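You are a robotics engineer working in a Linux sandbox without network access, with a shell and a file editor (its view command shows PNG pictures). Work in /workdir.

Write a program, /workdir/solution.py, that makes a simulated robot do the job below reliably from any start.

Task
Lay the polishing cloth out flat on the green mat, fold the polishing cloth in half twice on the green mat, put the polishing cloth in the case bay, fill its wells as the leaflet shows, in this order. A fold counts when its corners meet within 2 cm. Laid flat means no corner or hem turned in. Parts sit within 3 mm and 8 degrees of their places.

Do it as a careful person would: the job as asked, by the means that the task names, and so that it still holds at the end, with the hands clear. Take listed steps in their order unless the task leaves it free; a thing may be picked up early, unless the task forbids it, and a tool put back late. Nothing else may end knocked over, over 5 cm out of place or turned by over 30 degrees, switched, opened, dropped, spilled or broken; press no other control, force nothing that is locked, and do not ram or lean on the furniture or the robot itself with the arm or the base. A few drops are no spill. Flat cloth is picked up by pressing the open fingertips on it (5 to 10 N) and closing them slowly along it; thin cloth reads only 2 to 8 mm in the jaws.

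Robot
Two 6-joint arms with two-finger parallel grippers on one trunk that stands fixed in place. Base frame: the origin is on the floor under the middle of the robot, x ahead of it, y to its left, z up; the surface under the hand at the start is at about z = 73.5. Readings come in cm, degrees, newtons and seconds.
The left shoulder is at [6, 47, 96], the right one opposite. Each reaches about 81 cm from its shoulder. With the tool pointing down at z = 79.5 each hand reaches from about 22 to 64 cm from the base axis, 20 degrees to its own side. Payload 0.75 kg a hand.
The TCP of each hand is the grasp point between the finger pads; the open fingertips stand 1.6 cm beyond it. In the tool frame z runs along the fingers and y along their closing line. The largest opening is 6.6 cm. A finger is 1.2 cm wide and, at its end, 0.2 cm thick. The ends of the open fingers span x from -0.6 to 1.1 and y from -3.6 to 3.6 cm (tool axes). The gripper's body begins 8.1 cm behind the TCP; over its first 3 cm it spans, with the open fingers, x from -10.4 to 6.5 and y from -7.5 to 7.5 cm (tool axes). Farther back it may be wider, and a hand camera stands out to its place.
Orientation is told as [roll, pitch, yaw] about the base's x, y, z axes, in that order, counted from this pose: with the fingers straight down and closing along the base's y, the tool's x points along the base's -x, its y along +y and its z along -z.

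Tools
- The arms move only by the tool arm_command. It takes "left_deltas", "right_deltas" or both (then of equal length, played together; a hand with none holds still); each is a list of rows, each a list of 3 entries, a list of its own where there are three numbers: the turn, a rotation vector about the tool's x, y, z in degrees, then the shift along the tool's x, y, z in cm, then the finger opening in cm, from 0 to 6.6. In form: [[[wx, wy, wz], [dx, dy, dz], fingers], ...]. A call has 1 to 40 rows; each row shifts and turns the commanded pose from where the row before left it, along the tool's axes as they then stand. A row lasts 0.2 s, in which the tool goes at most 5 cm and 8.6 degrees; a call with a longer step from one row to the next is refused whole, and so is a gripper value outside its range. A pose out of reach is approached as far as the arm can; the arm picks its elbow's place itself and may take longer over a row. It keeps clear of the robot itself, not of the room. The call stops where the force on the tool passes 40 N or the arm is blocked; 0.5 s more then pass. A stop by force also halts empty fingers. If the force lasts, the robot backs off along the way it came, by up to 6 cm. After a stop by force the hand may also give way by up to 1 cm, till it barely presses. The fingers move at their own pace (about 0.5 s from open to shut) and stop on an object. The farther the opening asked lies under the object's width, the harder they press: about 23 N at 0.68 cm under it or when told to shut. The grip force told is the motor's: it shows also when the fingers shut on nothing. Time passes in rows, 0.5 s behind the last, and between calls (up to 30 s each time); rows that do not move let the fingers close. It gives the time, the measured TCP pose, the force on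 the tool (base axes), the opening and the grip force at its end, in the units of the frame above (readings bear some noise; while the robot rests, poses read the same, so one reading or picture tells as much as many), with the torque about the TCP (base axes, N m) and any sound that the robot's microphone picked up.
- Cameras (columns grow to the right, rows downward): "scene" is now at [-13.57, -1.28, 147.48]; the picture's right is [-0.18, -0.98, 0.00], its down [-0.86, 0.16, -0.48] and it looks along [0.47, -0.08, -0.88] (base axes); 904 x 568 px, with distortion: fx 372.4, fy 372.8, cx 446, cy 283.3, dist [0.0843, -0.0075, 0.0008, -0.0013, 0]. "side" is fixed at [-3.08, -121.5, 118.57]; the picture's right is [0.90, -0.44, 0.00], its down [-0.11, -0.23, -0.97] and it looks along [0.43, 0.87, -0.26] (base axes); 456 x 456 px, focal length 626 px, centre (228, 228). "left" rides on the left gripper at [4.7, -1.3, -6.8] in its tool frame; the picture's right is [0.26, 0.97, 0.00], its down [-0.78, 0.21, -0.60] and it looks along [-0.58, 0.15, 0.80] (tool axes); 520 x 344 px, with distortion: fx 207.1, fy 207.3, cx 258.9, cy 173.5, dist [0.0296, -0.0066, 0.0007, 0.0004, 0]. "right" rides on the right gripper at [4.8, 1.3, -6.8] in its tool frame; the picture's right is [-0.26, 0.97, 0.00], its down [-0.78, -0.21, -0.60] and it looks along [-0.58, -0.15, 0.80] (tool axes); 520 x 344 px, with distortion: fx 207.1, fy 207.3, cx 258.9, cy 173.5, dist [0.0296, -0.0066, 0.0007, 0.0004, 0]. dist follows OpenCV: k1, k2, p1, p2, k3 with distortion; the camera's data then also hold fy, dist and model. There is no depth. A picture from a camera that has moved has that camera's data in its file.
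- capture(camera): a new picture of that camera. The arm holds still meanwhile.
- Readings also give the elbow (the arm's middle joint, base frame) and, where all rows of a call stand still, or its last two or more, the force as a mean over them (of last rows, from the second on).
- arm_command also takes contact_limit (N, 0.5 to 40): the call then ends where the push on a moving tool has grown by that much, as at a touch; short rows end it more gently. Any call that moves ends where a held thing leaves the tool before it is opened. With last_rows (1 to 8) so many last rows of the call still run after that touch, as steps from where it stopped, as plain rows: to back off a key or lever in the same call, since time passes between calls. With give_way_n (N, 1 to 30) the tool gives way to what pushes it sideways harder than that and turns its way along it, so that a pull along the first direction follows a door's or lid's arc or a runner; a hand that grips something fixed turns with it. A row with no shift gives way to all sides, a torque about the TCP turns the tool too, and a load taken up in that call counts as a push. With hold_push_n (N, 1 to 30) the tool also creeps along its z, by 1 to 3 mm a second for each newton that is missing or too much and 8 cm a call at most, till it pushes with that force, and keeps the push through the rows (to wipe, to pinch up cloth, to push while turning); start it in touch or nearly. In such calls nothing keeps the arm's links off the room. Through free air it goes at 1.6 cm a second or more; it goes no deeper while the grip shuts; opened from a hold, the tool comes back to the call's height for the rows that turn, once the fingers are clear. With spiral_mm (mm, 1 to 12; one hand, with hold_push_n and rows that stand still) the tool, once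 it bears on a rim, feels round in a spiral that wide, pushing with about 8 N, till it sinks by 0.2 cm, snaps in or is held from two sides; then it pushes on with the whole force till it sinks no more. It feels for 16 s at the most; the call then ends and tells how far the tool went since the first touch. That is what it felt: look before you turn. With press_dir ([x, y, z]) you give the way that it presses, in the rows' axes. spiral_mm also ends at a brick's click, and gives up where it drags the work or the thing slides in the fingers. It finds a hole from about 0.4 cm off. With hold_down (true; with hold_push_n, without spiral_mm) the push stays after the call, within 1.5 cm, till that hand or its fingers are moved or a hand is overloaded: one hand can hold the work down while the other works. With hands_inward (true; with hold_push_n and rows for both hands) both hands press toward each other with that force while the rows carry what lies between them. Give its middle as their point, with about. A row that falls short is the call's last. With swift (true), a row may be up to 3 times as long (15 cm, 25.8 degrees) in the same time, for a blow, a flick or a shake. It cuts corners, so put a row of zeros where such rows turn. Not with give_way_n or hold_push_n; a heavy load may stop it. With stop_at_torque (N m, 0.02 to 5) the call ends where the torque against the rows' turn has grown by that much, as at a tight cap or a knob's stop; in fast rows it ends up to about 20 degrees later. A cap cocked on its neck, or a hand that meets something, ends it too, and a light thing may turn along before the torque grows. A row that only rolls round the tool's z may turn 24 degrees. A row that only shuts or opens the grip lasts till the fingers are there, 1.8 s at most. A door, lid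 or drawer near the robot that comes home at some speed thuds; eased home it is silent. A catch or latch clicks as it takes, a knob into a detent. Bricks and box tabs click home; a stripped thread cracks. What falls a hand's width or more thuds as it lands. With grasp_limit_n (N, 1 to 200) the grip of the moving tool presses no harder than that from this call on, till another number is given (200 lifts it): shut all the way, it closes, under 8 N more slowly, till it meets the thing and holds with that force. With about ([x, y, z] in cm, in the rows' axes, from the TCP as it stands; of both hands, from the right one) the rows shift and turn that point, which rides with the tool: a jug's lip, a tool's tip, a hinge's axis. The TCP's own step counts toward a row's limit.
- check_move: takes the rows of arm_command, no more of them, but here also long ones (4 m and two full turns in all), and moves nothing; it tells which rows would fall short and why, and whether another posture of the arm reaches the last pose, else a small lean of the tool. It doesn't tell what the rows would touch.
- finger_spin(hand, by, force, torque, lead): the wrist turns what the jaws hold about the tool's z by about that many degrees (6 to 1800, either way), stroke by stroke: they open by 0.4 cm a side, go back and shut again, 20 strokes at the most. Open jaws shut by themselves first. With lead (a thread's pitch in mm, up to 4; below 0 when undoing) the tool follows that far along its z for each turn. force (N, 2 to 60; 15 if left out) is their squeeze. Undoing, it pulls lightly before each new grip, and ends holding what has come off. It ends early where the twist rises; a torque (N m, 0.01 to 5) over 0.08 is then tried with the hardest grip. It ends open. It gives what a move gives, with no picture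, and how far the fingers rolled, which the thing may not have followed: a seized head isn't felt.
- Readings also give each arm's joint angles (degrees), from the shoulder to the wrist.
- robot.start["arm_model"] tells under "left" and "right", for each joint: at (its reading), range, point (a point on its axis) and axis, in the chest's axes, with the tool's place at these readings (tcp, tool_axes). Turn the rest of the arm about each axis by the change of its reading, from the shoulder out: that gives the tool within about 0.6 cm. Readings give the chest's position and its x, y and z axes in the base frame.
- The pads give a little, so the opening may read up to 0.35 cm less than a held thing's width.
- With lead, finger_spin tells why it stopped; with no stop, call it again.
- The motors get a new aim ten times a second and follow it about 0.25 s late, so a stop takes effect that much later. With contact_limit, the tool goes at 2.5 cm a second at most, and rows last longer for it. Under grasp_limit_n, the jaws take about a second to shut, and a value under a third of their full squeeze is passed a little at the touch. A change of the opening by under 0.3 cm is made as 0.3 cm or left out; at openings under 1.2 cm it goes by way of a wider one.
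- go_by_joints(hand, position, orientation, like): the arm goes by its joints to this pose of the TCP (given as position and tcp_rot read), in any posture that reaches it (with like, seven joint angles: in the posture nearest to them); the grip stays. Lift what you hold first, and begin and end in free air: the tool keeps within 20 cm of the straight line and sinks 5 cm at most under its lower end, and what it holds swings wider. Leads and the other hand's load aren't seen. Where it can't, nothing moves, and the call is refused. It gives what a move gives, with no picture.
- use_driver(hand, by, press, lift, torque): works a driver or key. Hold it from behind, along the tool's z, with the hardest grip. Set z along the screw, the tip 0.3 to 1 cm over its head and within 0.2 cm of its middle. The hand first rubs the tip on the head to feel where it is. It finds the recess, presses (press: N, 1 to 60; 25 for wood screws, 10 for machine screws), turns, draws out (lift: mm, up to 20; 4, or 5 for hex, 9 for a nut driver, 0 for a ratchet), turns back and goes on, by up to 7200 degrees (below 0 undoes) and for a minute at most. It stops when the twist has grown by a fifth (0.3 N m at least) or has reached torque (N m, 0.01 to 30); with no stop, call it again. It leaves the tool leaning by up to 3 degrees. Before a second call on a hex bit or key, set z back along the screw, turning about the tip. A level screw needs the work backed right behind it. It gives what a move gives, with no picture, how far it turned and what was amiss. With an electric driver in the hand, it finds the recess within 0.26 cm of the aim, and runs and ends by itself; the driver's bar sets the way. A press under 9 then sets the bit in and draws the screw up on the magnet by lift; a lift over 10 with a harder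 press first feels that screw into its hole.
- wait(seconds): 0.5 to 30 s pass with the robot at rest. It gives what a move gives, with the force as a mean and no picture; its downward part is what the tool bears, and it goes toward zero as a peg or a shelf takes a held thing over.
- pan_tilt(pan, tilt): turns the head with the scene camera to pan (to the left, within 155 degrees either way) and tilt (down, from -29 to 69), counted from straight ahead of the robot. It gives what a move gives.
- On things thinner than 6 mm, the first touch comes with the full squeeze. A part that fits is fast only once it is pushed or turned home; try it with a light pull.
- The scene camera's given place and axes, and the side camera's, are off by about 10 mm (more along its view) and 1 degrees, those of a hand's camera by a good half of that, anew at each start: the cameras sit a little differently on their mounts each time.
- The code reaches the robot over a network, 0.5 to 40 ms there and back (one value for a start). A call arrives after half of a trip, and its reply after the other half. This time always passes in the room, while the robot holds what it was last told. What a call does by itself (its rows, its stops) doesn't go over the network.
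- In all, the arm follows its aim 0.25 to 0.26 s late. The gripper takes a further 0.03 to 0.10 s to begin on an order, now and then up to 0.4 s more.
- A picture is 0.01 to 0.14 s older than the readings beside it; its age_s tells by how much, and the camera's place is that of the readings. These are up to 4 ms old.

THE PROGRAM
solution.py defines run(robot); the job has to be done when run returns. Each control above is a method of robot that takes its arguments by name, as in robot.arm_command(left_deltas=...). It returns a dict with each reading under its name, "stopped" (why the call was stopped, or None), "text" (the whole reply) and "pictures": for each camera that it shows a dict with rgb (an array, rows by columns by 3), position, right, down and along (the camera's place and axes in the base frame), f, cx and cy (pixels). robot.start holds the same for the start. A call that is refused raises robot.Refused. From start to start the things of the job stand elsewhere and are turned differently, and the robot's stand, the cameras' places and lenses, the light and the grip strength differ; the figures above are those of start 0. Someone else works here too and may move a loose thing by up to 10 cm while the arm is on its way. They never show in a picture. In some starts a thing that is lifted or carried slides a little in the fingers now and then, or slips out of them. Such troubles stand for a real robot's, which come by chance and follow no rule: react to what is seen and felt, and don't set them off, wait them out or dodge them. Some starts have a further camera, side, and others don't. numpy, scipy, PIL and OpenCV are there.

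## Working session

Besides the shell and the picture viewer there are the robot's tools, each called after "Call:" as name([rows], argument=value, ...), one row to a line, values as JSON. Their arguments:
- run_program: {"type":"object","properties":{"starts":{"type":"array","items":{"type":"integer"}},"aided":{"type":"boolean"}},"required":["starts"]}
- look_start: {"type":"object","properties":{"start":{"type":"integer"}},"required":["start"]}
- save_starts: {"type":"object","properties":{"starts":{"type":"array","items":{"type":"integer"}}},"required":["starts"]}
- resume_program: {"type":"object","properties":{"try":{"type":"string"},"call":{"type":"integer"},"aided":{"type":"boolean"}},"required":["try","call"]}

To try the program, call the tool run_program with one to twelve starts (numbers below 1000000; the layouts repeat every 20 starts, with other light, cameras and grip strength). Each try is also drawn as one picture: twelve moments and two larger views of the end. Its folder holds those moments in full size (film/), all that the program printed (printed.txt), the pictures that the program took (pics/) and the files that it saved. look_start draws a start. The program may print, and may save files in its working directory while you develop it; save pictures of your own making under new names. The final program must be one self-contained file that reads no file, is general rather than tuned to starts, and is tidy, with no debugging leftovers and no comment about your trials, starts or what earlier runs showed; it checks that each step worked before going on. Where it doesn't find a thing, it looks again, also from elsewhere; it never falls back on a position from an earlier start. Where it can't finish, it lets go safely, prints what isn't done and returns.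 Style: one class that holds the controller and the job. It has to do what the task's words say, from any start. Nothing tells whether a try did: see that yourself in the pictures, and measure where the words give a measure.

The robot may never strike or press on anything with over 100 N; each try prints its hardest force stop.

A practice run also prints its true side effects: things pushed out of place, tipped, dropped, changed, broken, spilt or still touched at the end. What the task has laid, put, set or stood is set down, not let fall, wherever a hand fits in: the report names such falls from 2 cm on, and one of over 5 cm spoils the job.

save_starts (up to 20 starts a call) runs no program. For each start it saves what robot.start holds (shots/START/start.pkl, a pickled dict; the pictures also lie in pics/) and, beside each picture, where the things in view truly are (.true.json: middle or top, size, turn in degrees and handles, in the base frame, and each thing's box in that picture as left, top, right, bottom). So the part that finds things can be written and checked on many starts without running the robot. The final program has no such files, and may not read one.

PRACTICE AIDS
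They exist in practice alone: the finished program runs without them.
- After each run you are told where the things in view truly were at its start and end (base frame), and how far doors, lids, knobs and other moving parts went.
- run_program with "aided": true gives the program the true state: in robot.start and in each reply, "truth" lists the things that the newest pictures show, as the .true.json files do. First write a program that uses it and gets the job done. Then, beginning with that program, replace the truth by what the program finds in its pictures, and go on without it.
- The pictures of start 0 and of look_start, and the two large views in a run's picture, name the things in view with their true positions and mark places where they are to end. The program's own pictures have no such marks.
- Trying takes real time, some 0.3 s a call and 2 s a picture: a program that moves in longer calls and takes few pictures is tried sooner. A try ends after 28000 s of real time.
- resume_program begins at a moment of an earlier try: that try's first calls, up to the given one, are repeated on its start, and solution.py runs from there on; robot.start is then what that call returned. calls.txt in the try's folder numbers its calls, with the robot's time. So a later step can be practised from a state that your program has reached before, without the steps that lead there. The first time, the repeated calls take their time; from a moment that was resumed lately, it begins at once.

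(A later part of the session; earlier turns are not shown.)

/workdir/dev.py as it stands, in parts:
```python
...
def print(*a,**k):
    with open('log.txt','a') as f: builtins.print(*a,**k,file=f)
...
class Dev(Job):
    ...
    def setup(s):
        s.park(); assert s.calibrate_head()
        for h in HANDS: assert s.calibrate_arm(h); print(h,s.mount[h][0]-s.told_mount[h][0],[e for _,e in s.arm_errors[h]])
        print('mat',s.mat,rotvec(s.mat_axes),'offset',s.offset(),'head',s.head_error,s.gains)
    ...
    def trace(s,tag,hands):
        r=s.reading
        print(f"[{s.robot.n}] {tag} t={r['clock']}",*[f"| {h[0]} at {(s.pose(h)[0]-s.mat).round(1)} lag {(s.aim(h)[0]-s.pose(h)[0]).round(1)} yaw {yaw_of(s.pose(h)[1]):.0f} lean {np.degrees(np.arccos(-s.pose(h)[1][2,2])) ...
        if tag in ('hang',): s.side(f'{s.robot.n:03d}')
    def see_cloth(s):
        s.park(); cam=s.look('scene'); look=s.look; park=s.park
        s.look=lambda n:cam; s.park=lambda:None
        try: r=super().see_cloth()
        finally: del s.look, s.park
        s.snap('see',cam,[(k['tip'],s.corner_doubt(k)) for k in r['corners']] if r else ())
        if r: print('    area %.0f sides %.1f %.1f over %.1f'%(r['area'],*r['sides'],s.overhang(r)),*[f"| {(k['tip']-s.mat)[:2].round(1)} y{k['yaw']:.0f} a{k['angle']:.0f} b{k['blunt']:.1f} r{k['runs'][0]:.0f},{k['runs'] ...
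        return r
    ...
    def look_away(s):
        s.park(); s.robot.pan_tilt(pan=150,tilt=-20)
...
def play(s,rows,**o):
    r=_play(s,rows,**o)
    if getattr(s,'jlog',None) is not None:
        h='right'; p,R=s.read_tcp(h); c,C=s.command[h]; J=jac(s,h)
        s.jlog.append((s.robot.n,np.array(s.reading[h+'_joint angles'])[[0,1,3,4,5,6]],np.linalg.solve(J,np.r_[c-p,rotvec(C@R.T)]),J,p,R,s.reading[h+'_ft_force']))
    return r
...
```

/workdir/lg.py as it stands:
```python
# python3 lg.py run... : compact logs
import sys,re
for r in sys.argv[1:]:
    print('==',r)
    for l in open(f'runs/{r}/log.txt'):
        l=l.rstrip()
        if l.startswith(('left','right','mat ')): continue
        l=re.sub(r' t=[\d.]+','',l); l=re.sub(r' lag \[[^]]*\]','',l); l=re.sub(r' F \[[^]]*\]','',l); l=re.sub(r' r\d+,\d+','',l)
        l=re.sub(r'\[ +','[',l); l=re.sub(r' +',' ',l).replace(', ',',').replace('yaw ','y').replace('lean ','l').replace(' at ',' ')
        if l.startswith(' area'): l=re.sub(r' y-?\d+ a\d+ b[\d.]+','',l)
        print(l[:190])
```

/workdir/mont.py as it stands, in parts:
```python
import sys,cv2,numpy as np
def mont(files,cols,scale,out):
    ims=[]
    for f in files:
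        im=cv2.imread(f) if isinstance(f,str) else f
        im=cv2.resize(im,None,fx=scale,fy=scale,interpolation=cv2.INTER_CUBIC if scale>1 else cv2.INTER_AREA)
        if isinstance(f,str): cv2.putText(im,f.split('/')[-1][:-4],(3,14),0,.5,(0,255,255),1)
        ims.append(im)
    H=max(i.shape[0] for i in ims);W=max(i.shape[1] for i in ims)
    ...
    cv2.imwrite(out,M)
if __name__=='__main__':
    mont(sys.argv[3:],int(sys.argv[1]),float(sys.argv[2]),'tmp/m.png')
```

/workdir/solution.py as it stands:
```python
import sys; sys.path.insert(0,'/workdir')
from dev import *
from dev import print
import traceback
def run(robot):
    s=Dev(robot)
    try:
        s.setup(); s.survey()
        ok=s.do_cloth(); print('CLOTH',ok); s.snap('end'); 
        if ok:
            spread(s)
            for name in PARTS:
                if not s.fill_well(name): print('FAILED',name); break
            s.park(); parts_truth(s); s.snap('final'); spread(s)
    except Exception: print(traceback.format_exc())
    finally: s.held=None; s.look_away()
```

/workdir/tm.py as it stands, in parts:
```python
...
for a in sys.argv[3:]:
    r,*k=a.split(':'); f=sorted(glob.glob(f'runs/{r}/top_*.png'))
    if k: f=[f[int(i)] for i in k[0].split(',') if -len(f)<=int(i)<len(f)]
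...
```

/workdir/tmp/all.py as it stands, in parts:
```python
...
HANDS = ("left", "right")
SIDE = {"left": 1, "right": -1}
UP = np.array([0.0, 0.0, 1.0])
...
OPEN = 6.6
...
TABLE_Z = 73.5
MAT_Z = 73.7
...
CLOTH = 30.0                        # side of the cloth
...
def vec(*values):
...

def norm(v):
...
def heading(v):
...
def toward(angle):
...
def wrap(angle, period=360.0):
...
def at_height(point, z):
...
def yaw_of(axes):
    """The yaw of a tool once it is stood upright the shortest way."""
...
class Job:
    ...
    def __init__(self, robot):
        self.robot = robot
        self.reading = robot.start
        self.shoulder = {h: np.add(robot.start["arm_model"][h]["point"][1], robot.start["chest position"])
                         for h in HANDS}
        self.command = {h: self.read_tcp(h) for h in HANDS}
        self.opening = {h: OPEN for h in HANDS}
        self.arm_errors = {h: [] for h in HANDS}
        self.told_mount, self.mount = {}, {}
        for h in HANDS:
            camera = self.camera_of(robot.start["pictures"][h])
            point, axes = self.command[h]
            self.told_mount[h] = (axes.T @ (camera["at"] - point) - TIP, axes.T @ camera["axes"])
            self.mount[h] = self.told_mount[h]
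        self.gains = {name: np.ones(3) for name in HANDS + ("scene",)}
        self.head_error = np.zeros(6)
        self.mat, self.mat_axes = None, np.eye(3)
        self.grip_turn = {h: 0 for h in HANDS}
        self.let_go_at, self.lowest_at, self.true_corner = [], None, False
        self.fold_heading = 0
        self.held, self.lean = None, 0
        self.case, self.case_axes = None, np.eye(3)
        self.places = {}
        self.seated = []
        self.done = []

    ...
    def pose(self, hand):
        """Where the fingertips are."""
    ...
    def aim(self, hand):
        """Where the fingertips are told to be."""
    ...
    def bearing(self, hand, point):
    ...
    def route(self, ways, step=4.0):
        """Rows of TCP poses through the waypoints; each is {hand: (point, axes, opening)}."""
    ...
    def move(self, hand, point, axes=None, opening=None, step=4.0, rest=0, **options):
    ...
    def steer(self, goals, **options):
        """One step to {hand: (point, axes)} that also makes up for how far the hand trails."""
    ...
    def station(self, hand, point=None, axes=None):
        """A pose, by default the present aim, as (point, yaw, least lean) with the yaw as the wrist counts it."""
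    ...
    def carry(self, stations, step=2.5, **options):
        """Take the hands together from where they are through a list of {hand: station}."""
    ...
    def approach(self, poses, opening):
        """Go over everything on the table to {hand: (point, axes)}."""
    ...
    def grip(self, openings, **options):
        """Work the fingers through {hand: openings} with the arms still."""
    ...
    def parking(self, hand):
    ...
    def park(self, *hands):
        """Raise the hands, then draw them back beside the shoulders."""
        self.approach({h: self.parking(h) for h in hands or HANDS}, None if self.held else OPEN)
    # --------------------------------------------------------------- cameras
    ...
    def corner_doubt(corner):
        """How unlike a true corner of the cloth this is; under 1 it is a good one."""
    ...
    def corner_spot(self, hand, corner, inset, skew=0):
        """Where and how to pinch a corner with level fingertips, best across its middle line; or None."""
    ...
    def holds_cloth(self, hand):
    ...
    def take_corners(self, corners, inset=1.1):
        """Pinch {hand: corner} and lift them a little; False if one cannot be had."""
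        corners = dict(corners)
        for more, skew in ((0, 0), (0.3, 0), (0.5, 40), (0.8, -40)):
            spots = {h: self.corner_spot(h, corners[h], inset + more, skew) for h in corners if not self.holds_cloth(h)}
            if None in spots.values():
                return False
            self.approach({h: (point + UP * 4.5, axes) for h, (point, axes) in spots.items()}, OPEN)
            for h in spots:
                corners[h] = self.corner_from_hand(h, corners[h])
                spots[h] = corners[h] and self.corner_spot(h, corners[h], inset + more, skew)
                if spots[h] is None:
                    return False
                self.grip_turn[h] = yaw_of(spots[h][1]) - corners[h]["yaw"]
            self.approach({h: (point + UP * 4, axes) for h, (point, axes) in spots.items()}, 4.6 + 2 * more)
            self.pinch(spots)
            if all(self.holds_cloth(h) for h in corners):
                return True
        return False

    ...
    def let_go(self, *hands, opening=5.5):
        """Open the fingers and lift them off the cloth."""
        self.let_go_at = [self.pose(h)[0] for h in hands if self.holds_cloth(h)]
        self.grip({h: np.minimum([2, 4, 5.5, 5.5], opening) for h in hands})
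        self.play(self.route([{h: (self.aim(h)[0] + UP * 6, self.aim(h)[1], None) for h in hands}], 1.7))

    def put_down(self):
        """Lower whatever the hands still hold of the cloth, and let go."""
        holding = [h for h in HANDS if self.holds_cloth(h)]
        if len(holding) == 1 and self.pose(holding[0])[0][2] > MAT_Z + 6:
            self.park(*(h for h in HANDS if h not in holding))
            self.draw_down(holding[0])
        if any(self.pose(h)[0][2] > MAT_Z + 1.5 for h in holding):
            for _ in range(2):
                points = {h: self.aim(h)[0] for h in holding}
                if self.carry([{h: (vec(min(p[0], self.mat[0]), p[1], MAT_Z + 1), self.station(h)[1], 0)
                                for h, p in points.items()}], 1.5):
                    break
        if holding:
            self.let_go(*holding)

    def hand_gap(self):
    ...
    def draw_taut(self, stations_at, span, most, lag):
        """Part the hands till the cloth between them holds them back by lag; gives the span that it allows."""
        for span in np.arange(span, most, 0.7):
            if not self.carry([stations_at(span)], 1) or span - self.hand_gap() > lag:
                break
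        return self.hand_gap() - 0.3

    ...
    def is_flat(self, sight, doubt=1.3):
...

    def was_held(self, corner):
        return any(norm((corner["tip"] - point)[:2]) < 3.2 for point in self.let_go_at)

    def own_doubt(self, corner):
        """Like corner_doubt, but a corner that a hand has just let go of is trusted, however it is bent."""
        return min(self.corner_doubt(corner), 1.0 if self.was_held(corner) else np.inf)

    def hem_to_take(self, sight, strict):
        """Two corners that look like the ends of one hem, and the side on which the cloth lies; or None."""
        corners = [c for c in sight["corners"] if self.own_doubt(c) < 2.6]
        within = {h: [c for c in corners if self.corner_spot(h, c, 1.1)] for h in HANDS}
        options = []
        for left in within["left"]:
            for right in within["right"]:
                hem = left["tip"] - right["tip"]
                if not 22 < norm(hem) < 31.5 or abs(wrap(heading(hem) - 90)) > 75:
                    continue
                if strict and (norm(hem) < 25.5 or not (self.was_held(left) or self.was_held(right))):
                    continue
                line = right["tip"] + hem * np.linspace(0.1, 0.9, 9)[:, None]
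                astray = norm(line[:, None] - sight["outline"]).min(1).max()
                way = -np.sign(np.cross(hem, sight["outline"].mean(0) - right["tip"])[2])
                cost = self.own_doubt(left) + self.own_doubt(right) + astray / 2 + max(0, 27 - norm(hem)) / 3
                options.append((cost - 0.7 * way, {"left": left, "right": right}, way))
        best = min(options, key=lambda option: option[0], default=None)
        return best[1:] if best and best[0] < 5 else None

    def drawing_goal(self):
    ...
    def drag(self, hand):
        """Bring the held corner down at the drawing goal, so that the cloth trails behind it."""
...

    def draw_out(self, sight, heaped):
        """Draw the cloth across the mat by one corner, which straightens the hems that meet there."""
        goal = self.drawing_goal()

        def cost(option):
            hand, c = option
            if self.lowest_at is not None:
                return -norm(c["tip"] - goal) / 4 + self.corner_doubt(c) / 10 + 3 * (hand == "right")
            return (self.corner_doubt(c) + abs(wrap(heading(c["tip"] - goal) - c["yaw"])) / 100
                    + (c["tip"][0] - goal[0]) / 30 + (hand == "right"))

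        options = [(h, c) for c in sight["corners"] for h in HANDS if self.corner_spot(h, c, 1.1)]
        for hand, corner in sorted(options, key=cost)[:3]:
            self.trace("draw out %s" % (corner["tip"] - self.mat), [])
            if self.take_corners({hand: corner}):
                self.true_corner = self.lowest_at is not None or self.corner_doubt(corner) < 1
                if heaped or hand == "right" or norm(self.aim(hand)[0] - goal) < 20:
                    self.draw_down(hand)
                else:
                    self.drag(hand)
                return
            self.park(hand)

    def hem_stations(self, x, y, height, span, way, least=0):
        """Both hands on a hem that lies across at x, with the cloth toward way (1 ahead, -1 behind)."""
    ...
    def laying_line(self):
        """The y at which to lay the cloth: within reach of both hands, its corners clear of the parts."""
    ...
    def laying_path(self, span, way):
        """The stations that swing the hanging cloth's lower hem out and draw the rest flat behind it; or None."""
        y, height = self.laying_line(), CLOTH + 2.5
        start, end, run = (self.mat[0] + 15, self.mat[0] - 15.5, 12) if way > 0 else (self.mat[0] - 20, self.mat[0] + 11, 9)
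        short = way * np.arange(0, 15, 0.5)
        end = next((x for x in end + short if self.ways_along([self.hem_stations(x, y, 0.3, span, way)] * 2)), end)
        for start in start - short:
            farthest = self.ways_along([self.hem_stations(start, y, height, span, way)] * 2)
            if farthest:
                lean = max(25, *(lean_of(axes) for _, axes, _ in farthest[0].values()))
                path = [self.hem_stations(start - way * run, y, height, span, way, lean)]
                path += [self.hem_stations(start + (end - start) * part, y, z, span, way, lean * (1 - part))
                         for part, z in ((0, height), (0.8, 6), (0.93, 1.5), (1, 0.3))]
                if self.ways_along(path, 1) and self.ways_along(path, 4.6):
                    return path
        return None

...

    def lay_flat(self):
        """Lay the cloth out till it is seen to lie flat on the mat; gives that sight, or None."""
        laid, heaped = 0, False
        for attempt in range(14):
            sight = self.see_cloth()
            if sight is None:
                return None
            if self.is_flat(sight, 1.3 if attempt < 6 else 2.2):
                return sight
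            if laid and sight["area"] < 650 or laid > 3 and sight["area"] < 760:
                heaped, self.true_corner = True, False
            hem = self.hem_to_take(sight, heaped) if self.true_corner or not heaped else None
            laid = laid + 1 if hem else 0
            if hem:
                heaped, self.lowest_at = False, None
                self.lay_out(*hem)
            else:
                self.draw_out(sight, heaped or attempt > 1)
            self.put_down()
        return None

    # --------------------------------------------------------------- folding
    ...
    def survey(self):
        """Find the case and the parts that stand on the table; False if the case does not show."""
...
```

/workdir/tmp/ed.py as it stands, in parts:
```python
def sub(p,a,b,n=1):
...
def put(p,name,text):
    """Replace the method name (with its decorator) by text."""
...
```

```bash
cd /workdir; cat runs/053_start0/solution.py; cat runs/064_start0/solution.py; cat runs/042_start0/solution.py
```

```text
import sys; sys.path.insert(0,'/workdir')
from dev import *
from dev import print
def run(robot):
    s=Dev.restore(robot,'050_start0',8); v=variant()
    o,cs,A=s.see_cloth()
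    c,psi=fold2_pinch(s,cs,d=(1.0,1.4)[v],inset=0.05)
    fold2_lay(s,c,psi)
import sys; sys.path.insert(0,'/workdir')
from dev import *
from dev import print
def run(robot):
    s=Dev.restore(robot,'050_start0',8); v=variant()
    o,cs,A=s.see_cloth()
    fold2_pinch(s,cs,1.4,0.05,(1.3,1.7,2.1)[v])
    fold2_lay2(s)
import sys; sys.path.insert(0,'/workdir')
from dev import *
from dev import print
def run(robot):
    s=Dev.restore(robot,'023_start0',10); v=variant()
    o,cs,A=s.see_cloth(); T=lambda x,y:near(cs,s.on_mat(x,y))['tip']
    a,b=T(-11,15),T(-11,-15); inward=np.cross(unit(a-b),UP); along=unit(a-b)
    if v==0:
        h='left'; p=at_height(a-along*2.5+inward*1.0,MAT_Z+0.2)
        pinch(s,{h:level_spot(s,h,p,heading(inward),(0,),0)},4.0)
        s.move(h,p+UP*1.5+along*14+inward*2,step=1.5); s.let_go(h)
        o,cs,A=s.see_cloth(); c=s.corners()
        k=c[[0,3]].mean(0); al=unit(at_height(c[0]-c[1],0)); inw=np.cross(UP,al)
        q=at_height(k-al*4+inw*1.2,TABLE_Z+0.2); print('spot',q-s.mat)
        pinch(s,{h:level_spot(s,h,q,heading(-inw),(0,),0)},4.6); s.shot(h,'up2')
        s.move(h,q+UP*7,step=1.5,rest=1); s.trace('up',[h]); s.shot(h,'up7',half=90); s.snap('up')
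        return
    d=(0,1.2,1.8)[v]; h='left'
    c=s.corners(); hem=(c[0]+c[1])/2
    S=lambda p:level_spot(s,h,at_height(p,MAT_Z+0.3),heading(inward),(0,),14)
    slide(s,h,*S(hem-inward*2),-inward*d); s.snap('slid')
    s.move(h,hem+UP*3.5,rest=1); s.shot(h,'slid',hem,80)
    pts,pl=s.cloth_outline(s.look(h),hem); m=pl&(np.abs((pts-hem)@along)<3)&(np.abs((pts-hem)@inward)<2); e=np.median((pts[m]-hem)@inward); print('edge',e,m.sum())
    q=hem+inward*(e-0.05)
    s.touch_down({h:S(q)}); s.trace('pressed',[h]); s.shot(h,'pressed',half=90)
    s.grip({h:[0,0]}); s.shot(h,'closed'); s.move(h,q+UP*3,S(q)[1],0,step=1,rest=1); s.trace('up',[h]); s.shot(h,'up',half=90); s.snap('L')
    p=at_height((a+b)/2+inward*1.7,MAT_Z+0.3)
    pts,pl=s.cloth_outline(s.look('scene')); m=(np.abs((pts-p)@along)<3)&(np.abs((pts-p)@inward)<4); print('fold edge',np.median((pts[m]-p)@inward),m.sum())
    p=p+inward*(np.median((pts[m]-p)@inward)+0.9)
    pinch(s,{'right':level_spot(s,'right',p,heading(inward),(180,),20)},4.6); s.snap('both')
    st={k:s.station(k) for k in HANDS}; g=s.hand_gap(); c=at_height(s.pose('left')[0]+s.pose('right')[0],0)/2
    H=lambda dy,z,span:{k:(at_height(c+inward*SIDE[k]*span/2+along*dy,MAT_Z+z),st[k][1],st[k][2]) for k in HANDS}
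    s.carry([H(0,17,g)],1.5); span=taut(s,lambda sp:H(0,17,sp),g,3,1.4); print('gap',g,'span',span)
    s.snap('hung'); view(s,'side','hung',at_height(c,MAT_Z+9),12); view(s,'scene','hung',at_height(c,MAT_Z+9),12)
    s.carry([H(5,16.5,span)],1); s.robot.wait(seconds=1)
    print(s.carry([H(5,15.5,span),H(-4,8,span),H(-10,3.5,span),H(-13,1.3,span)],3))
    s.trace('laid',HANDS); s.let_go(*HANDS)
    s.play(s.route([{k:(s.aim(k)[0]+vec(0,SIDE[k]*10,8),s.aim(k)[1],None) for k in HANDS}],3))
    s.see_cloth(); spread(s)
```

```bash
cd /workdir; cat > tw.py <<'EOF'
# python3 tw.py cols scale run[:k,k..] ... -> wide top views
import sys,glob,cv2
from mont import mont
ims=[]
for a in sys.argv[3:]:
    r,*k=a.split(':'); f=sorted(glob.glob(f'runs/{r}/top_*.png'))
    if k:
        idx=[]
        for t in k[0].split(','):
            idx+=list(range(int(t.split('_')[0]),int(t.split('_')[1])+1)) if '_' in t else [int(t)]
        f=[f[i] for i in idx if -len(f)<=i<len(f)]
    for x in f:
        im=cv2.imread(x)[25:400,30:540].copy(); cv2.putText(im,r.split('start')[1]+' '+x[-6:-4],(3,24),0,.9,(0,255,255),2); ims.append(im)
mont(ims,int(sys.argv[1]),float(sys.argv[2]),'tmp/m.png')
EOF
rm -f tmp/m.png; python3 tw.py 7 0.43 077_start103:0_13 077_start105:0_13 077_start102:9_22; python3 lg.py 077_start103 | grep -E "STOP|top|dragged" | grep -v SNAP | head -12 | cut -c1-130
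```

```text
[31] dragged | l [-9.8 -10.5 0.5] y68 l6 op 0.2 gf 25.0
[51] dragged | l [-10. -10.3 0.3] y78 l6 op 0.2 gf 26.1
 [69] STOP stopped in row 1 (left hand): the force on the tool passed its limit 40 N (the readings are from after the stop); the c
[99] top | l [8. 25. 42.7] y-59 l38 op 0.07 gf 25.0
[100] dragged | l [-9.8 -10.2 0.1] y-117 l7 op 0.07 gf 25.2
[123] top | l [8.1 25. 42.7] y-79 l38 op 0.16 gf 25.0
[124] dragged | l [-9.8 -10.4 0.2] y-117 l7 op 0.15 gf 24.6
[143] top | l [7.9 25.1 43.4] y-79 l39 op 0.24 gf 25.2
[144] dragged | l [-9.7 -10.3 0.1] y63 l5 op 0.24 gf 24.8
 [162] STOP stopped in row 1 (left hand): the force on the tool passed its limit 40 N (the readings are from after the stop); the 
[183] top | l [7.3 25.4 43.9] y41 l39 op 0.16 gf 25.7
[184] dragged | l [-9.8 -10.1 0.4] y-117 l7 op 0.15 gf 25.1
```

View /workdir/tmp/m.png

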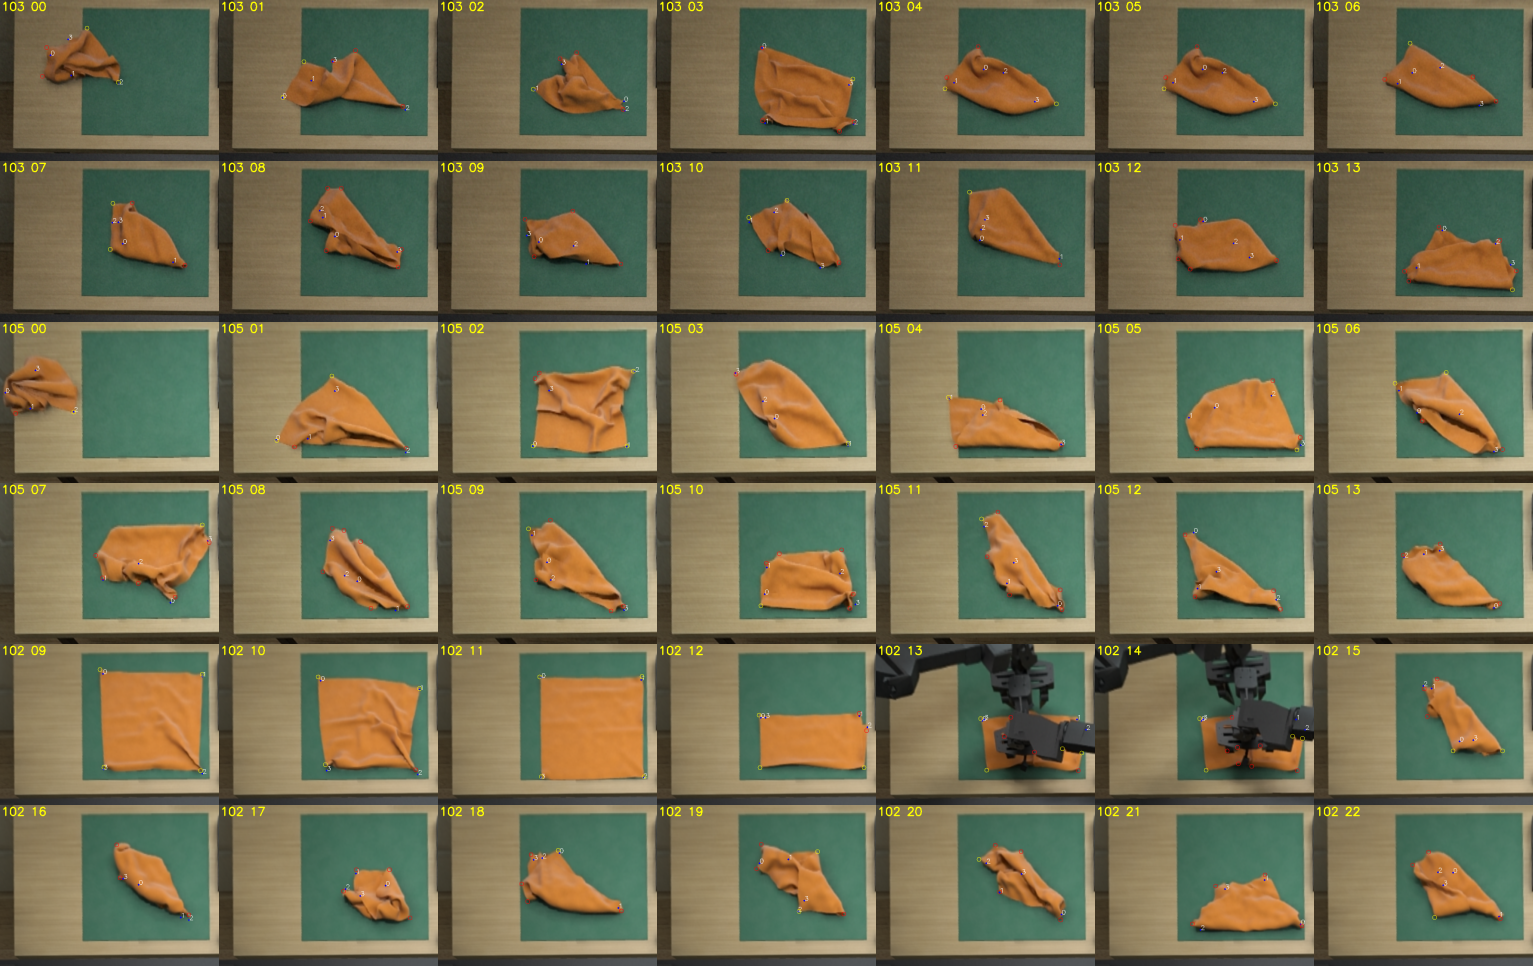

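```bash
cd /workdir; python3 lg.py 077_start102 | grep -E "TEXT|slid|square|pinch|laid" | awk -F'[][]' '{n=$2+0; if ((n>129&&n<200)||(n>330&&n<420)) print}' | sed -E 's/out of reach,approached as far as the arm can: //; s/TEXT //; s/the arm would meet the other arm/MEET/' | cut -c1-120 | awk 'NR<3||NR>9' | head -32; grep -B1 -h "STOP" runs/077_start10[348]/log.txt | cut -c1-170 | head -12;  grep -h "left the tool" -B1 runs/077_start10[25]/log.txt | cut -c1-260
```

```text
 [144] left hand row 1 (row 1: MEET; short by 0.4 cm and 0.0 degrees)
 [145] left hand row 1 (row 1: MEET; short by 0.4 cm and 0.0 degrees)
[152] slid [-0.75 0.16 0.01]
[168] pinch | l [-0.8 -3.1 2.3] y-2 l8 op 0.22 gf 17.5 | r [-13. -3.7 1.1] y-1 l24 op 0.23 gf 4.4
[168] square [-0.46 -5. 0. ] 30 cost 8
[171] laid | l [4.9 -2.2 1.2] y29 l2 op 0.23 gf 18.1 | r [-5.9 -8.3 0.3] y30 l24 op 0.23 gf 5.1
[191] pinch | l [-6.5 -8.8 2.8] y-92 l2 op 0.26 gf 5.0
[339] pinch | l [-4.1 11.1 2.3] y-90 l1 op 0.24 gf 20.3 | r [-4.9 -16.5 1.6] y90 l2 op 0.24 gf 23.8
[346] laid | l [-13.5 10.9 1.5] y-90 l1 op 0.24 gf 19.4 | r [-14. -17. 1.5] y90 l0 op 0.24 gf 22.8
 [365] left hand row 3 (row 3: MEET; short by 0.3 cm and 0.0 degrees)
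 [366] left hand row 1 (row 1: MEET; short by 0.4 cm and 0.0 degrees)
 [367] left hand row 1 (row 1: MEET; short by 0.3 cm and 0.0 degrees)
 [368] left hand row 1 (row 1: MEET; short by 0.3 cm and 0.0 degrees)
 [369] left hand row 1 (row 1: MEET; short by 0.3 cm and 0.0 degrees)
 [370] left hand row 1 (row 1: MEET; short by 0.3 cm and 0.0 degrees)
 [371] left hand row 1 (row 1: MEET; short by 0.3 cm and 0.0 degrees)
 [372] left hand row 1 (row 1: MEET; short by 0.3 cm and 0.0 degrees)
 [373] left hand row 2 (row 2: MEET; short by 0.3 cm and 0.0 degrees)
[373] slid [-0.95 0.23 0.03]
 [383] left hand row 1 (row 1: MEET; short by 0.5 cm and 0.0 degrees)
 [385] left hand row 1 (row 1: MEET; short by 0.7 cm and 0.0 degrees)
[388] pinch | l [-0.2 -2. 2.6] y3 l9 op 0.0 gf 17.3 | r [-12.3 -3.4 1.1] y3 l24 op 0.19 gf 22.6
 [390] right hand row 3 (row 3: MEET; short by 1.5 cm and 0.0 degrees)
 [391] right hand row 1 (row 1: MEET; short by 0.8 cm and 7.0 degrees)
 [393] right hand row 2 (row 2: MEET; short by 0.6 cm and 5.0 degrees)
[411] pinch | l [-15.1 9.3 3.1] y-38 l1 op 0.24 gf 23.1 | r [-5.3 -17.8 1. ] y110 l1 op 0.34 gf 3.4
    area 249 sides 16.4 23.2 over -4.5 | [-5.1 14.5] y-89 a89 b0.5 r10,5 d0.9 | [-10.9 -11.6] y49 a76 b0.2 r4,7 d1.3 | [5.5 1.9] y176 a98 b0.4 r4,22 d1.3 | [3.8 6.9] y-12
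  [69] STOP stopped in row 1 (left hand): the force on the tool passed its limit at 40 N (the readings are from after the stop); the commanded pose is now the measured on
--
    area 245 sides 15.9 24.2 over -6.8 | [8.5 9.5] y-136 a94 b0.4 r15,7 d0.4 | [-4.8 10.2] y-60 a115 b0.2 r7,15 d1.1 | [8.7 3.8] y151 a118 b0.1 r6,5 d1.9 | [ -9.5 -11.6] 
  [162] STOP stopped in row 1 (left hand): the force on the tool passed its limit at 40 N (the readings are from after the stop); the commanded pose is now the measured o
--
    area 276 sides 15.9 26.7 over -3.2 | [ 4.5 15.5] y-111 a96 b0.4 r8,13 d0.6 | [9.5 4.4] y173 a115 b0.1 r14,20 d1.1 | [-5.2  9.9] y-23 a122 b0.1 r1,10 d2.8 | [ -8.7 -10
  [243] STOP stopped in row 8 (left hand): the held thing left the tool; the commanded pose is now the measured one
--
[459] draw out [ 7.71 23.88  0.1 ] t=674.6
  [471] STOP stopped in row 1 (left hand): the force on the tool passed its limit at 40 N (the readings are from after the stop); the commanded pose is now the measured o
--
    area 346 sides 16.0 34.7 over -2.1 | [ 8.6 16.6] y-114 a90 b0.2 r11,14 d0.1 | [-0.4 12.8] y-53 a139 b0.1 r7,5 d2.4 | [-11.8 -12.3] y49 a33 b1.6 r5,12 d5.8
  [231] STOP stopped in row 4 (left hand): the held thing left the tool; the commanded pose is now the measured one
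--
    area 449 sides 20.5 36.9 over 6.8 | [-13.5  25.5] y-70 a81 b0.4 r6,16 d0.4 | [5.2 9.5] y-170 a103 b0.2 r7,14 d0.6 | [-15.8 -12.2] y63 a48 b0.6 r28,32 d2.3 | [-15.4  20.4] y4 a134 b0.1 r4,5 d2.7
  [49] STOP stopped in row 1 (left hand): the held thing left the tool; the commanded pose is now the measured one
```

```bash
cd /workdir; cat > tmp/x.py <<'EOF'
import glob,json,cv2,numpy as np,pickle
from mont import mont
ims=[]
for r,lo,hi in (('101',198,228),('104',132,165),('108',290,323),('102',129,168)):
    f=[x for x in sorted(glob.glob(f'runs/077_start{r}/pics/*left.png')) if lo<int(x.split('/')[-1].split('_')[0])<hi]
    print(f)
    for x in f[:2]:
        im=cv2.imread(x)[::-1,::-1]; im=(255*(im/255)**0.8).astype(np.uint8); ims.append(im[110:344,110:410].copy())
mont(ims,4,1.3,'tmp/m.png')
EOF
rm -f tmp/m.png; python3 - < tmp/x.py; ls runs/077_start104/pics | head -5
```

```text
['runs/077_start101/pics/223_left.png']
['runs/077_start104/pics/160_left.png']
['runs/077_start108/pics/300_left.png']
['runs/077_start102/pics/154_left.png']
000_left.json
000_left.png
000_right.json
000_right.png
000_scene.json
```

View /workdir/tmp/m.png

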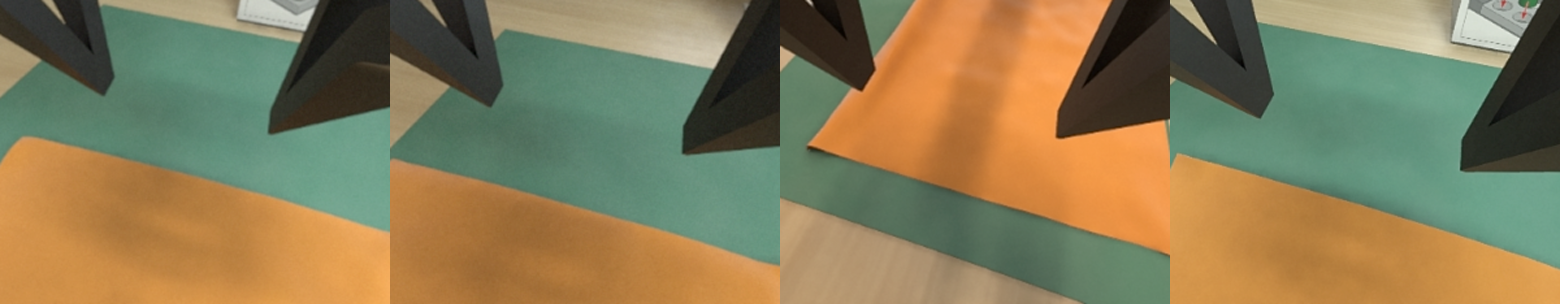

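```bash
cd /workdir; cat > tmp/x.py <<'EOF'
exec(open('tmp/ed.py').read())
put('CH','touch_down','''
    def press(self, points):
        """Sink the fingertips from just over {hand: point} till they press on it."""
        free = {h: self.reading[h + "_ft_force"][2] for h in points}
        steps = {h: np.clip(0.45 * (norm((points[h] - self.shoulder[h])[:2]) / 50) ** 2, 0.18, 0.45) for h in points}
        sunk = dict.fromkeys(points, 0)
        while steps:
            before, way = {h: self.pose(h)[0] - points[h] for h in steps}, {}
            for h, off in before.items():
                step = steps[h] * (1.6 if off[2] > 0.9 and self.reading[h + "_ft_force"][2] - free[h] < 5 else 1)
                sunk[h] += step
                way[h] = (self.aim(h)[0] - UP * step - at_height(off, 0) * 0.6 * (off[2] > 0.6), self.aim(h)[1], None)
            self.play(self.route([way]))
            for h, off in before.items():
                push, height = self.reading[h + "_ft_force"][2] - free[h], self.pose(h)[0][2] - points[h][2]
                stalled = off[2] - height < steps[h] / 2
                if push > (6 if stalled else 12) + 8 * (height > 0.7) or sunk[h] > 2.5:
                    del steps[h]

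    def touch_down(self, spots):
        """Bring the fingertips down on {hand: (point, axes)} and press them on."""
        sinking, free = dict(spots), None
        for height in (3.2, 2.4, 1.8, 1.3):
            self.steer({h: (point + UP * height, axes) for h, (point, axes) in sinking.items()})
            free = free or {h: self.reading[h + "_ft_force"][2] for h in spots}
            sinking = {h: spot for h, spot in sinking.items() if self.reading[h + "_ft_force"][2] - free[h] < 16}
            if not sinking:
                return
        self.press({h: point for h, (point, _) in sinking.items()})
''')
sub('CH','''                self.grip_turn[h] = yaw_of(spots[h][1]) - corners[h]["yaw"]
''','''                self.grip_turn[h] = yaw_of(spots[h][1]) - corners[h]["yaw"]
                self.grip_doubt[h] = min(self.own_doubt(corners[h]), doubts[h])
''')
sub('CH','''        corners = dict(corners)
''','''        corners, doubts = dict(corners), {h: self.own_doubt(corners[h]) for h in corners}
''')
sub('CH','self.let_go_at = [self.pose(h)[0] for h in hands if self.holds_cloth(h)]','self.let_go_at = [(self.pose(h)[0], self.grip_doubt[h]) for h in hands if self.holds_cloth(h)]')
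sub('H','self.let_go_at, self.lowest_at, self.true_corner = [], None, False','self.grip_doubt = {h: np.inf for h in HANDS}\n        self.let_go_at = []')
put('CH','put_down','''
    def put_down(self):
        """Lower whatever the hands still hold of the cloth, and let go."""
        holding = [h for h in HANDS if self.holds_cloth(h)]
        if len(holding) == 1 and self.pose(holding[0])[0][2] > MAT_Z + 6:
            self.park(*(h for h in HANDS if h not in holding))
            self.drag(holding[0])
        for _ in range(2):
            if any(self.pose(h)[0][2] > MAT_Z + 2 for h in holding):
                points = {h: self.aim(h)[0] for h in holding}
                self.carry([{h: (vec(min(p[0], self.mat[0]), p[1], MAT_Z + 1), self.station(h)[1], 0)
                             for h, p in points.items()}], 1.5)
        if holding:
            self.let_go(*holding)
''')
put('FL','was_held','''
    def held_doubts(self, corner):
        """The doubts with which this corner was taken, if a hand has just let go of it."""
        return [doubt for point, doubt in self.let_go_at if norm((corner["tip"] - point)[:2]) < 3.2]
''')
put('FL','own_doubt','''
    def own_doubt(self, corner):
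        """Like corner_doubt, but a good corner stays trusted however the fingers have bent it."""
        return min([self.corner_doubt(corner)] + [max(doubt, 0.9) for doubt in self.held_doubts(corner)])
''')
put('FL','hem_to_take','''
    def hem_to_take(self, sight):
        """The two corners that look most like the ends of one hem: (cost, corners, the way to lay it); or None.

        Only fresh, sure corners are laid toward the robot; else the free corners are laid there, within reach.
        """
        corners = [c for c in sight["corners"] if self.own_doubt(c) < 4.5]
        within = {h: [c for c in corners if self.corner_spot(h, c, 1.1)] for h in HANDS}
        options = []
        for left in within["left"]:
            for right in within["right"]:
                hem = left["tip"] - right["tip"]
                if norm(hem) < 18 or abs(wrap(heading(hem) - 90)) > 75:
                    continue
                line = right["tip"] + hem * np.linspace(0.1, 0.9, 9)[:, None]
                astray = norm(line[:, None] - sight["outline"]).min(1).max()
                cost = (self.own_doubt(left) + self.own_doubt(right) + astray / 2 + max(0, 27 - norm(hem)) / 3
                        + 3 * (norm(hem) > CLOTH + 1.5))
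                again = bool(self.held_doubts(left) and self.held_doubts(right))
                ahead = np.cross(hem, sight["outline"].mean(0) - right["tip"])[2] < 0
                way = 1 if ahead and cost < 2.2 and not again else -1
                options.append((cost + again * (0.5 if ahead else 3) - 0.7 * ahead, {"left": left, "right": right}, way))
        return min(options, key=lambda option: option[0], default=None)
''')
put('FL','draw_down','')
put('FL','draw_out','''
    def draw_out(self, sight):
        """Draw the cloth across the mat by one corner, which straightens the hems that meet there."""
        goal = self.drawing_goal()

        def cost(option):
            hand, c = option
            return (self.own_doubt(c) + abs(wrap(heading(c["tip"] - goal) - c["yaw"])) / 100
                    + (c["tip"][0] - goal[0]) / 30 + (hand == "right") + 2 * (norm(c["tip"] - goal) < 6))

        options = [(h, c) for c in sight["corners"] for h in HANDS if self.corner_spot(h, c, 1.1)]
        for hand, corner in sorted(options, key=cost)[:3]:
            self.trace("draw out %s" % (corner["tip"] - self.mat), [])
            if self.take_corners({hand: corner}):
                start, yaw, _ = self.station(hand)
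                if hand == "right" or norm(start - goal) < 20 or corner["yaw"] and abs(wrap(heading(start - goal) - corner["yaw"])) > 100:
                    top = vec(goal[0] + 10, goal[1] + (30 if hand == "left" else 10), MAT_Z + 30)
                    self.carry([{hand: (start + UP * 6, yaw, 0)}, {hand: (top, yaw, 30)}])
                self.drag(hand)
                return
            self.park(hand)
''')
sub('FL','corner["yaw"] and abs','abs')
sub('FL','''        y, height = self.laying_line(), CLOTH + 2.5
        start, end, run = (self.mat[0] + 15, self.mat[0] - 15.5, 12)''','''        y, height = self.laying_line() + max(0, span - CLOTH) / 2, CLOTH + 2.5
        start, end, run = (self.mat[0] + 15, self.mat[0] - self.END, 12)''')
put('FL','lay_out','''
    END, RELEASE = 16, 0

    def lay_out(self, corners, way):
        """Hang the cloth from two corners and lay it down toward way."""
        path = self.take_corners(corners) and self.laying_path(CLOTH - 1, way)
        if not path:
            return
        x, y, _ = (path[0]["left"][0] + path[0]["right"][0]) / 2
        lifted = {h: (point + UP * 4, yaw, lean) for h, (point, yaw, lean) in zip(HANDS, map(self.station, HANDS))}
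        gap = min(self.hand_gap() - 0.5, 25.5)
        if not (self.carry([lifted, self.hem_stations(x, y, CLOTH - 7, min(gap, 24), way, 25)], 3.5)
                and self.carry([self.hem_stations(x, y, CLOTH + 3, gap, way, 25)], 1.4)):
            return
        span = self.draw_taut(lambda span: self.hem_stations(x, y, CLOTH + 3, span, way, 25), gap + 1, 44, 3.1)
        self.trace("hang %.1f way %d" % (span, way), HANDS)
        if not all(self.holds_cloth(h) for h in HANDS):
            return
        path = self.laying_path(span + 0.8, way)
        if path and self.carry(path[:1], 1):
            self.carry(path[1:], 4.6)
        self.trace("laid", HANDS)
        if all(self.holds_cloth(h) and self.pose(h)[0][2] < MAT_Z + 3 for h in HANDS):
            if way > 0 and self.RELEASE:
                self.smooth_corners()
            else:
                self.let_go(*HANDS)

    def smooth_corners(self):
        """Let go of the near corners by pressing them on the mat and stroking them out."""
        self.press({h: at_height(self.pose(h)[0], MAT_Z) for h in HANDS})
        self.trace("pressed", HANDS)
        self.let_go_at = [(self.pose(h)[0], self.grip_doubt[h]) for h in HANDS]
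        self.grip({h: [1, 1.6, 2.2] + ([3, 4, 4.6] if self.RELEASE == 1 else []) for h in HANDS})
        if self.RELEASE >= 2:
            way = {h: (self.aim(h)[0] + toward(135 * SIDE[h]) * (3, 5)[self.RELEASE - 2], self.aim(h)[1], 3) for h in HANDS}
            self.play(self.route([way], 0.5))
            self.trace("stroked", HANDS)
        self.play(self.route([{h: (self.pose(h)[0] + UP * 6, self.aim(h)[1], None) for h in HANDS}], 1.7))
''')
put('FL','lay_flat','''
    def lay_flat(self):
        """Lay the cloth out till it is seen to lie flat on the mat; gives that sight, or None."""
        drawn, last = False, None
        for attempt in range(14):
            sight = self.see_cloth()
            if sight is None:
                return None
            if self.is_flat(sight, 1.3 if attempt < 6 else 2.2):
                return sight
            hem = self.hem_to_take(sight)
            unmoved, last = last is not None and norm(sight["box"] - last["box"]).max() < 0.4, sight
            self.trace("hem %s" % (hem and (round(hem[0], 1), hem[2]),), [])
            drawn = hem is None or hem[0] > (9 if drawn else 5 if attempt else 2.5) or unmoved and not drawn
            if drawn:
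                self.draw_out(sight)
            else:
                self.lay_out(*hem[1:])
            self.put_down()
        return None
''')
sub('CH','''        for span in np.arange(span, most, 0.7):
            if not self.carry([stations_at(span)], 1) or span - self.hand_gap() > lag:
                break
''','''        while span < most and self.carry([stations_at(span)], 1) and span - self.hand_gap() < lag:
            span += 0.7 if span - self.hand_gap() > lag - 0.7 or 26 < span < 33 else 1.3
''')
sub('A','''        self.approach({h: self.parking(h) for h in hands or HANDS}, None if self.held else OPEN)''','''        hands, opening = hands or HANDS, None if self.held else OPEN
        if not self.approach({h: self.parking(h) for h in hands}, opening):
            for h in 2 * hands[::-1]:
                point = self.pose(h)[0]
                self.move(h, point + UP * 2 - toward(self.bearing(h, point)) * 6 * (point[2] > TABLE_Z + 1.5))
                self.approach({h: self.parking(h)}, opening)''')
EOF
python3 - < tmp/x.py
cat >> dev.py <<'EOF'
import os
START=int(os.getcwd().split('start')[-1]) if 'start' in os.getcwd() else 0
def hems(s,tag=''):
    c=s.corners(); c=c[np.argsort([wrap(heading(p-c.mean(0))+45) for p in c])]
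    print('HEMS',tag,'near right far left',norm(np.roll(c,-1,0)-c).round(1),'z',(c[:,2]-MAT_Z).round(1),'x',(c[:,0]-s.mat[0]).round(1))
EOF
cat > solution.py <<'EOF'
import sys; sys.path.insert(0,'/workdir')
from dev import *
from dev import print
import traceback
def run(robot):
    s=Dev(robot)
    try:
        s.setup(); s.survey(); n=START; lay=s.lay_out; ways=[]
        def lay_out(c,w): ways.append(w); lay(c,w)
        s.lay_out=lay_out
        def flat(sight,d=0):
            if ways and ways[-1]>0:
                hems(s,'R%d area %.0f'%(s.RELEASE,sight['area'])); s.RELEASE=(s.RELEASE+1)%4; ways.append(0)
            return s.robot.clock>430
        s.is_flat=flat; s.RELEASE=n%4
        s.lay_flat()
    except Exception: print(traceback.format_exc())
    finally: s.held=None; s.look_away()
EOF
python3 -c "import dev"
```

```text
(no output)
```

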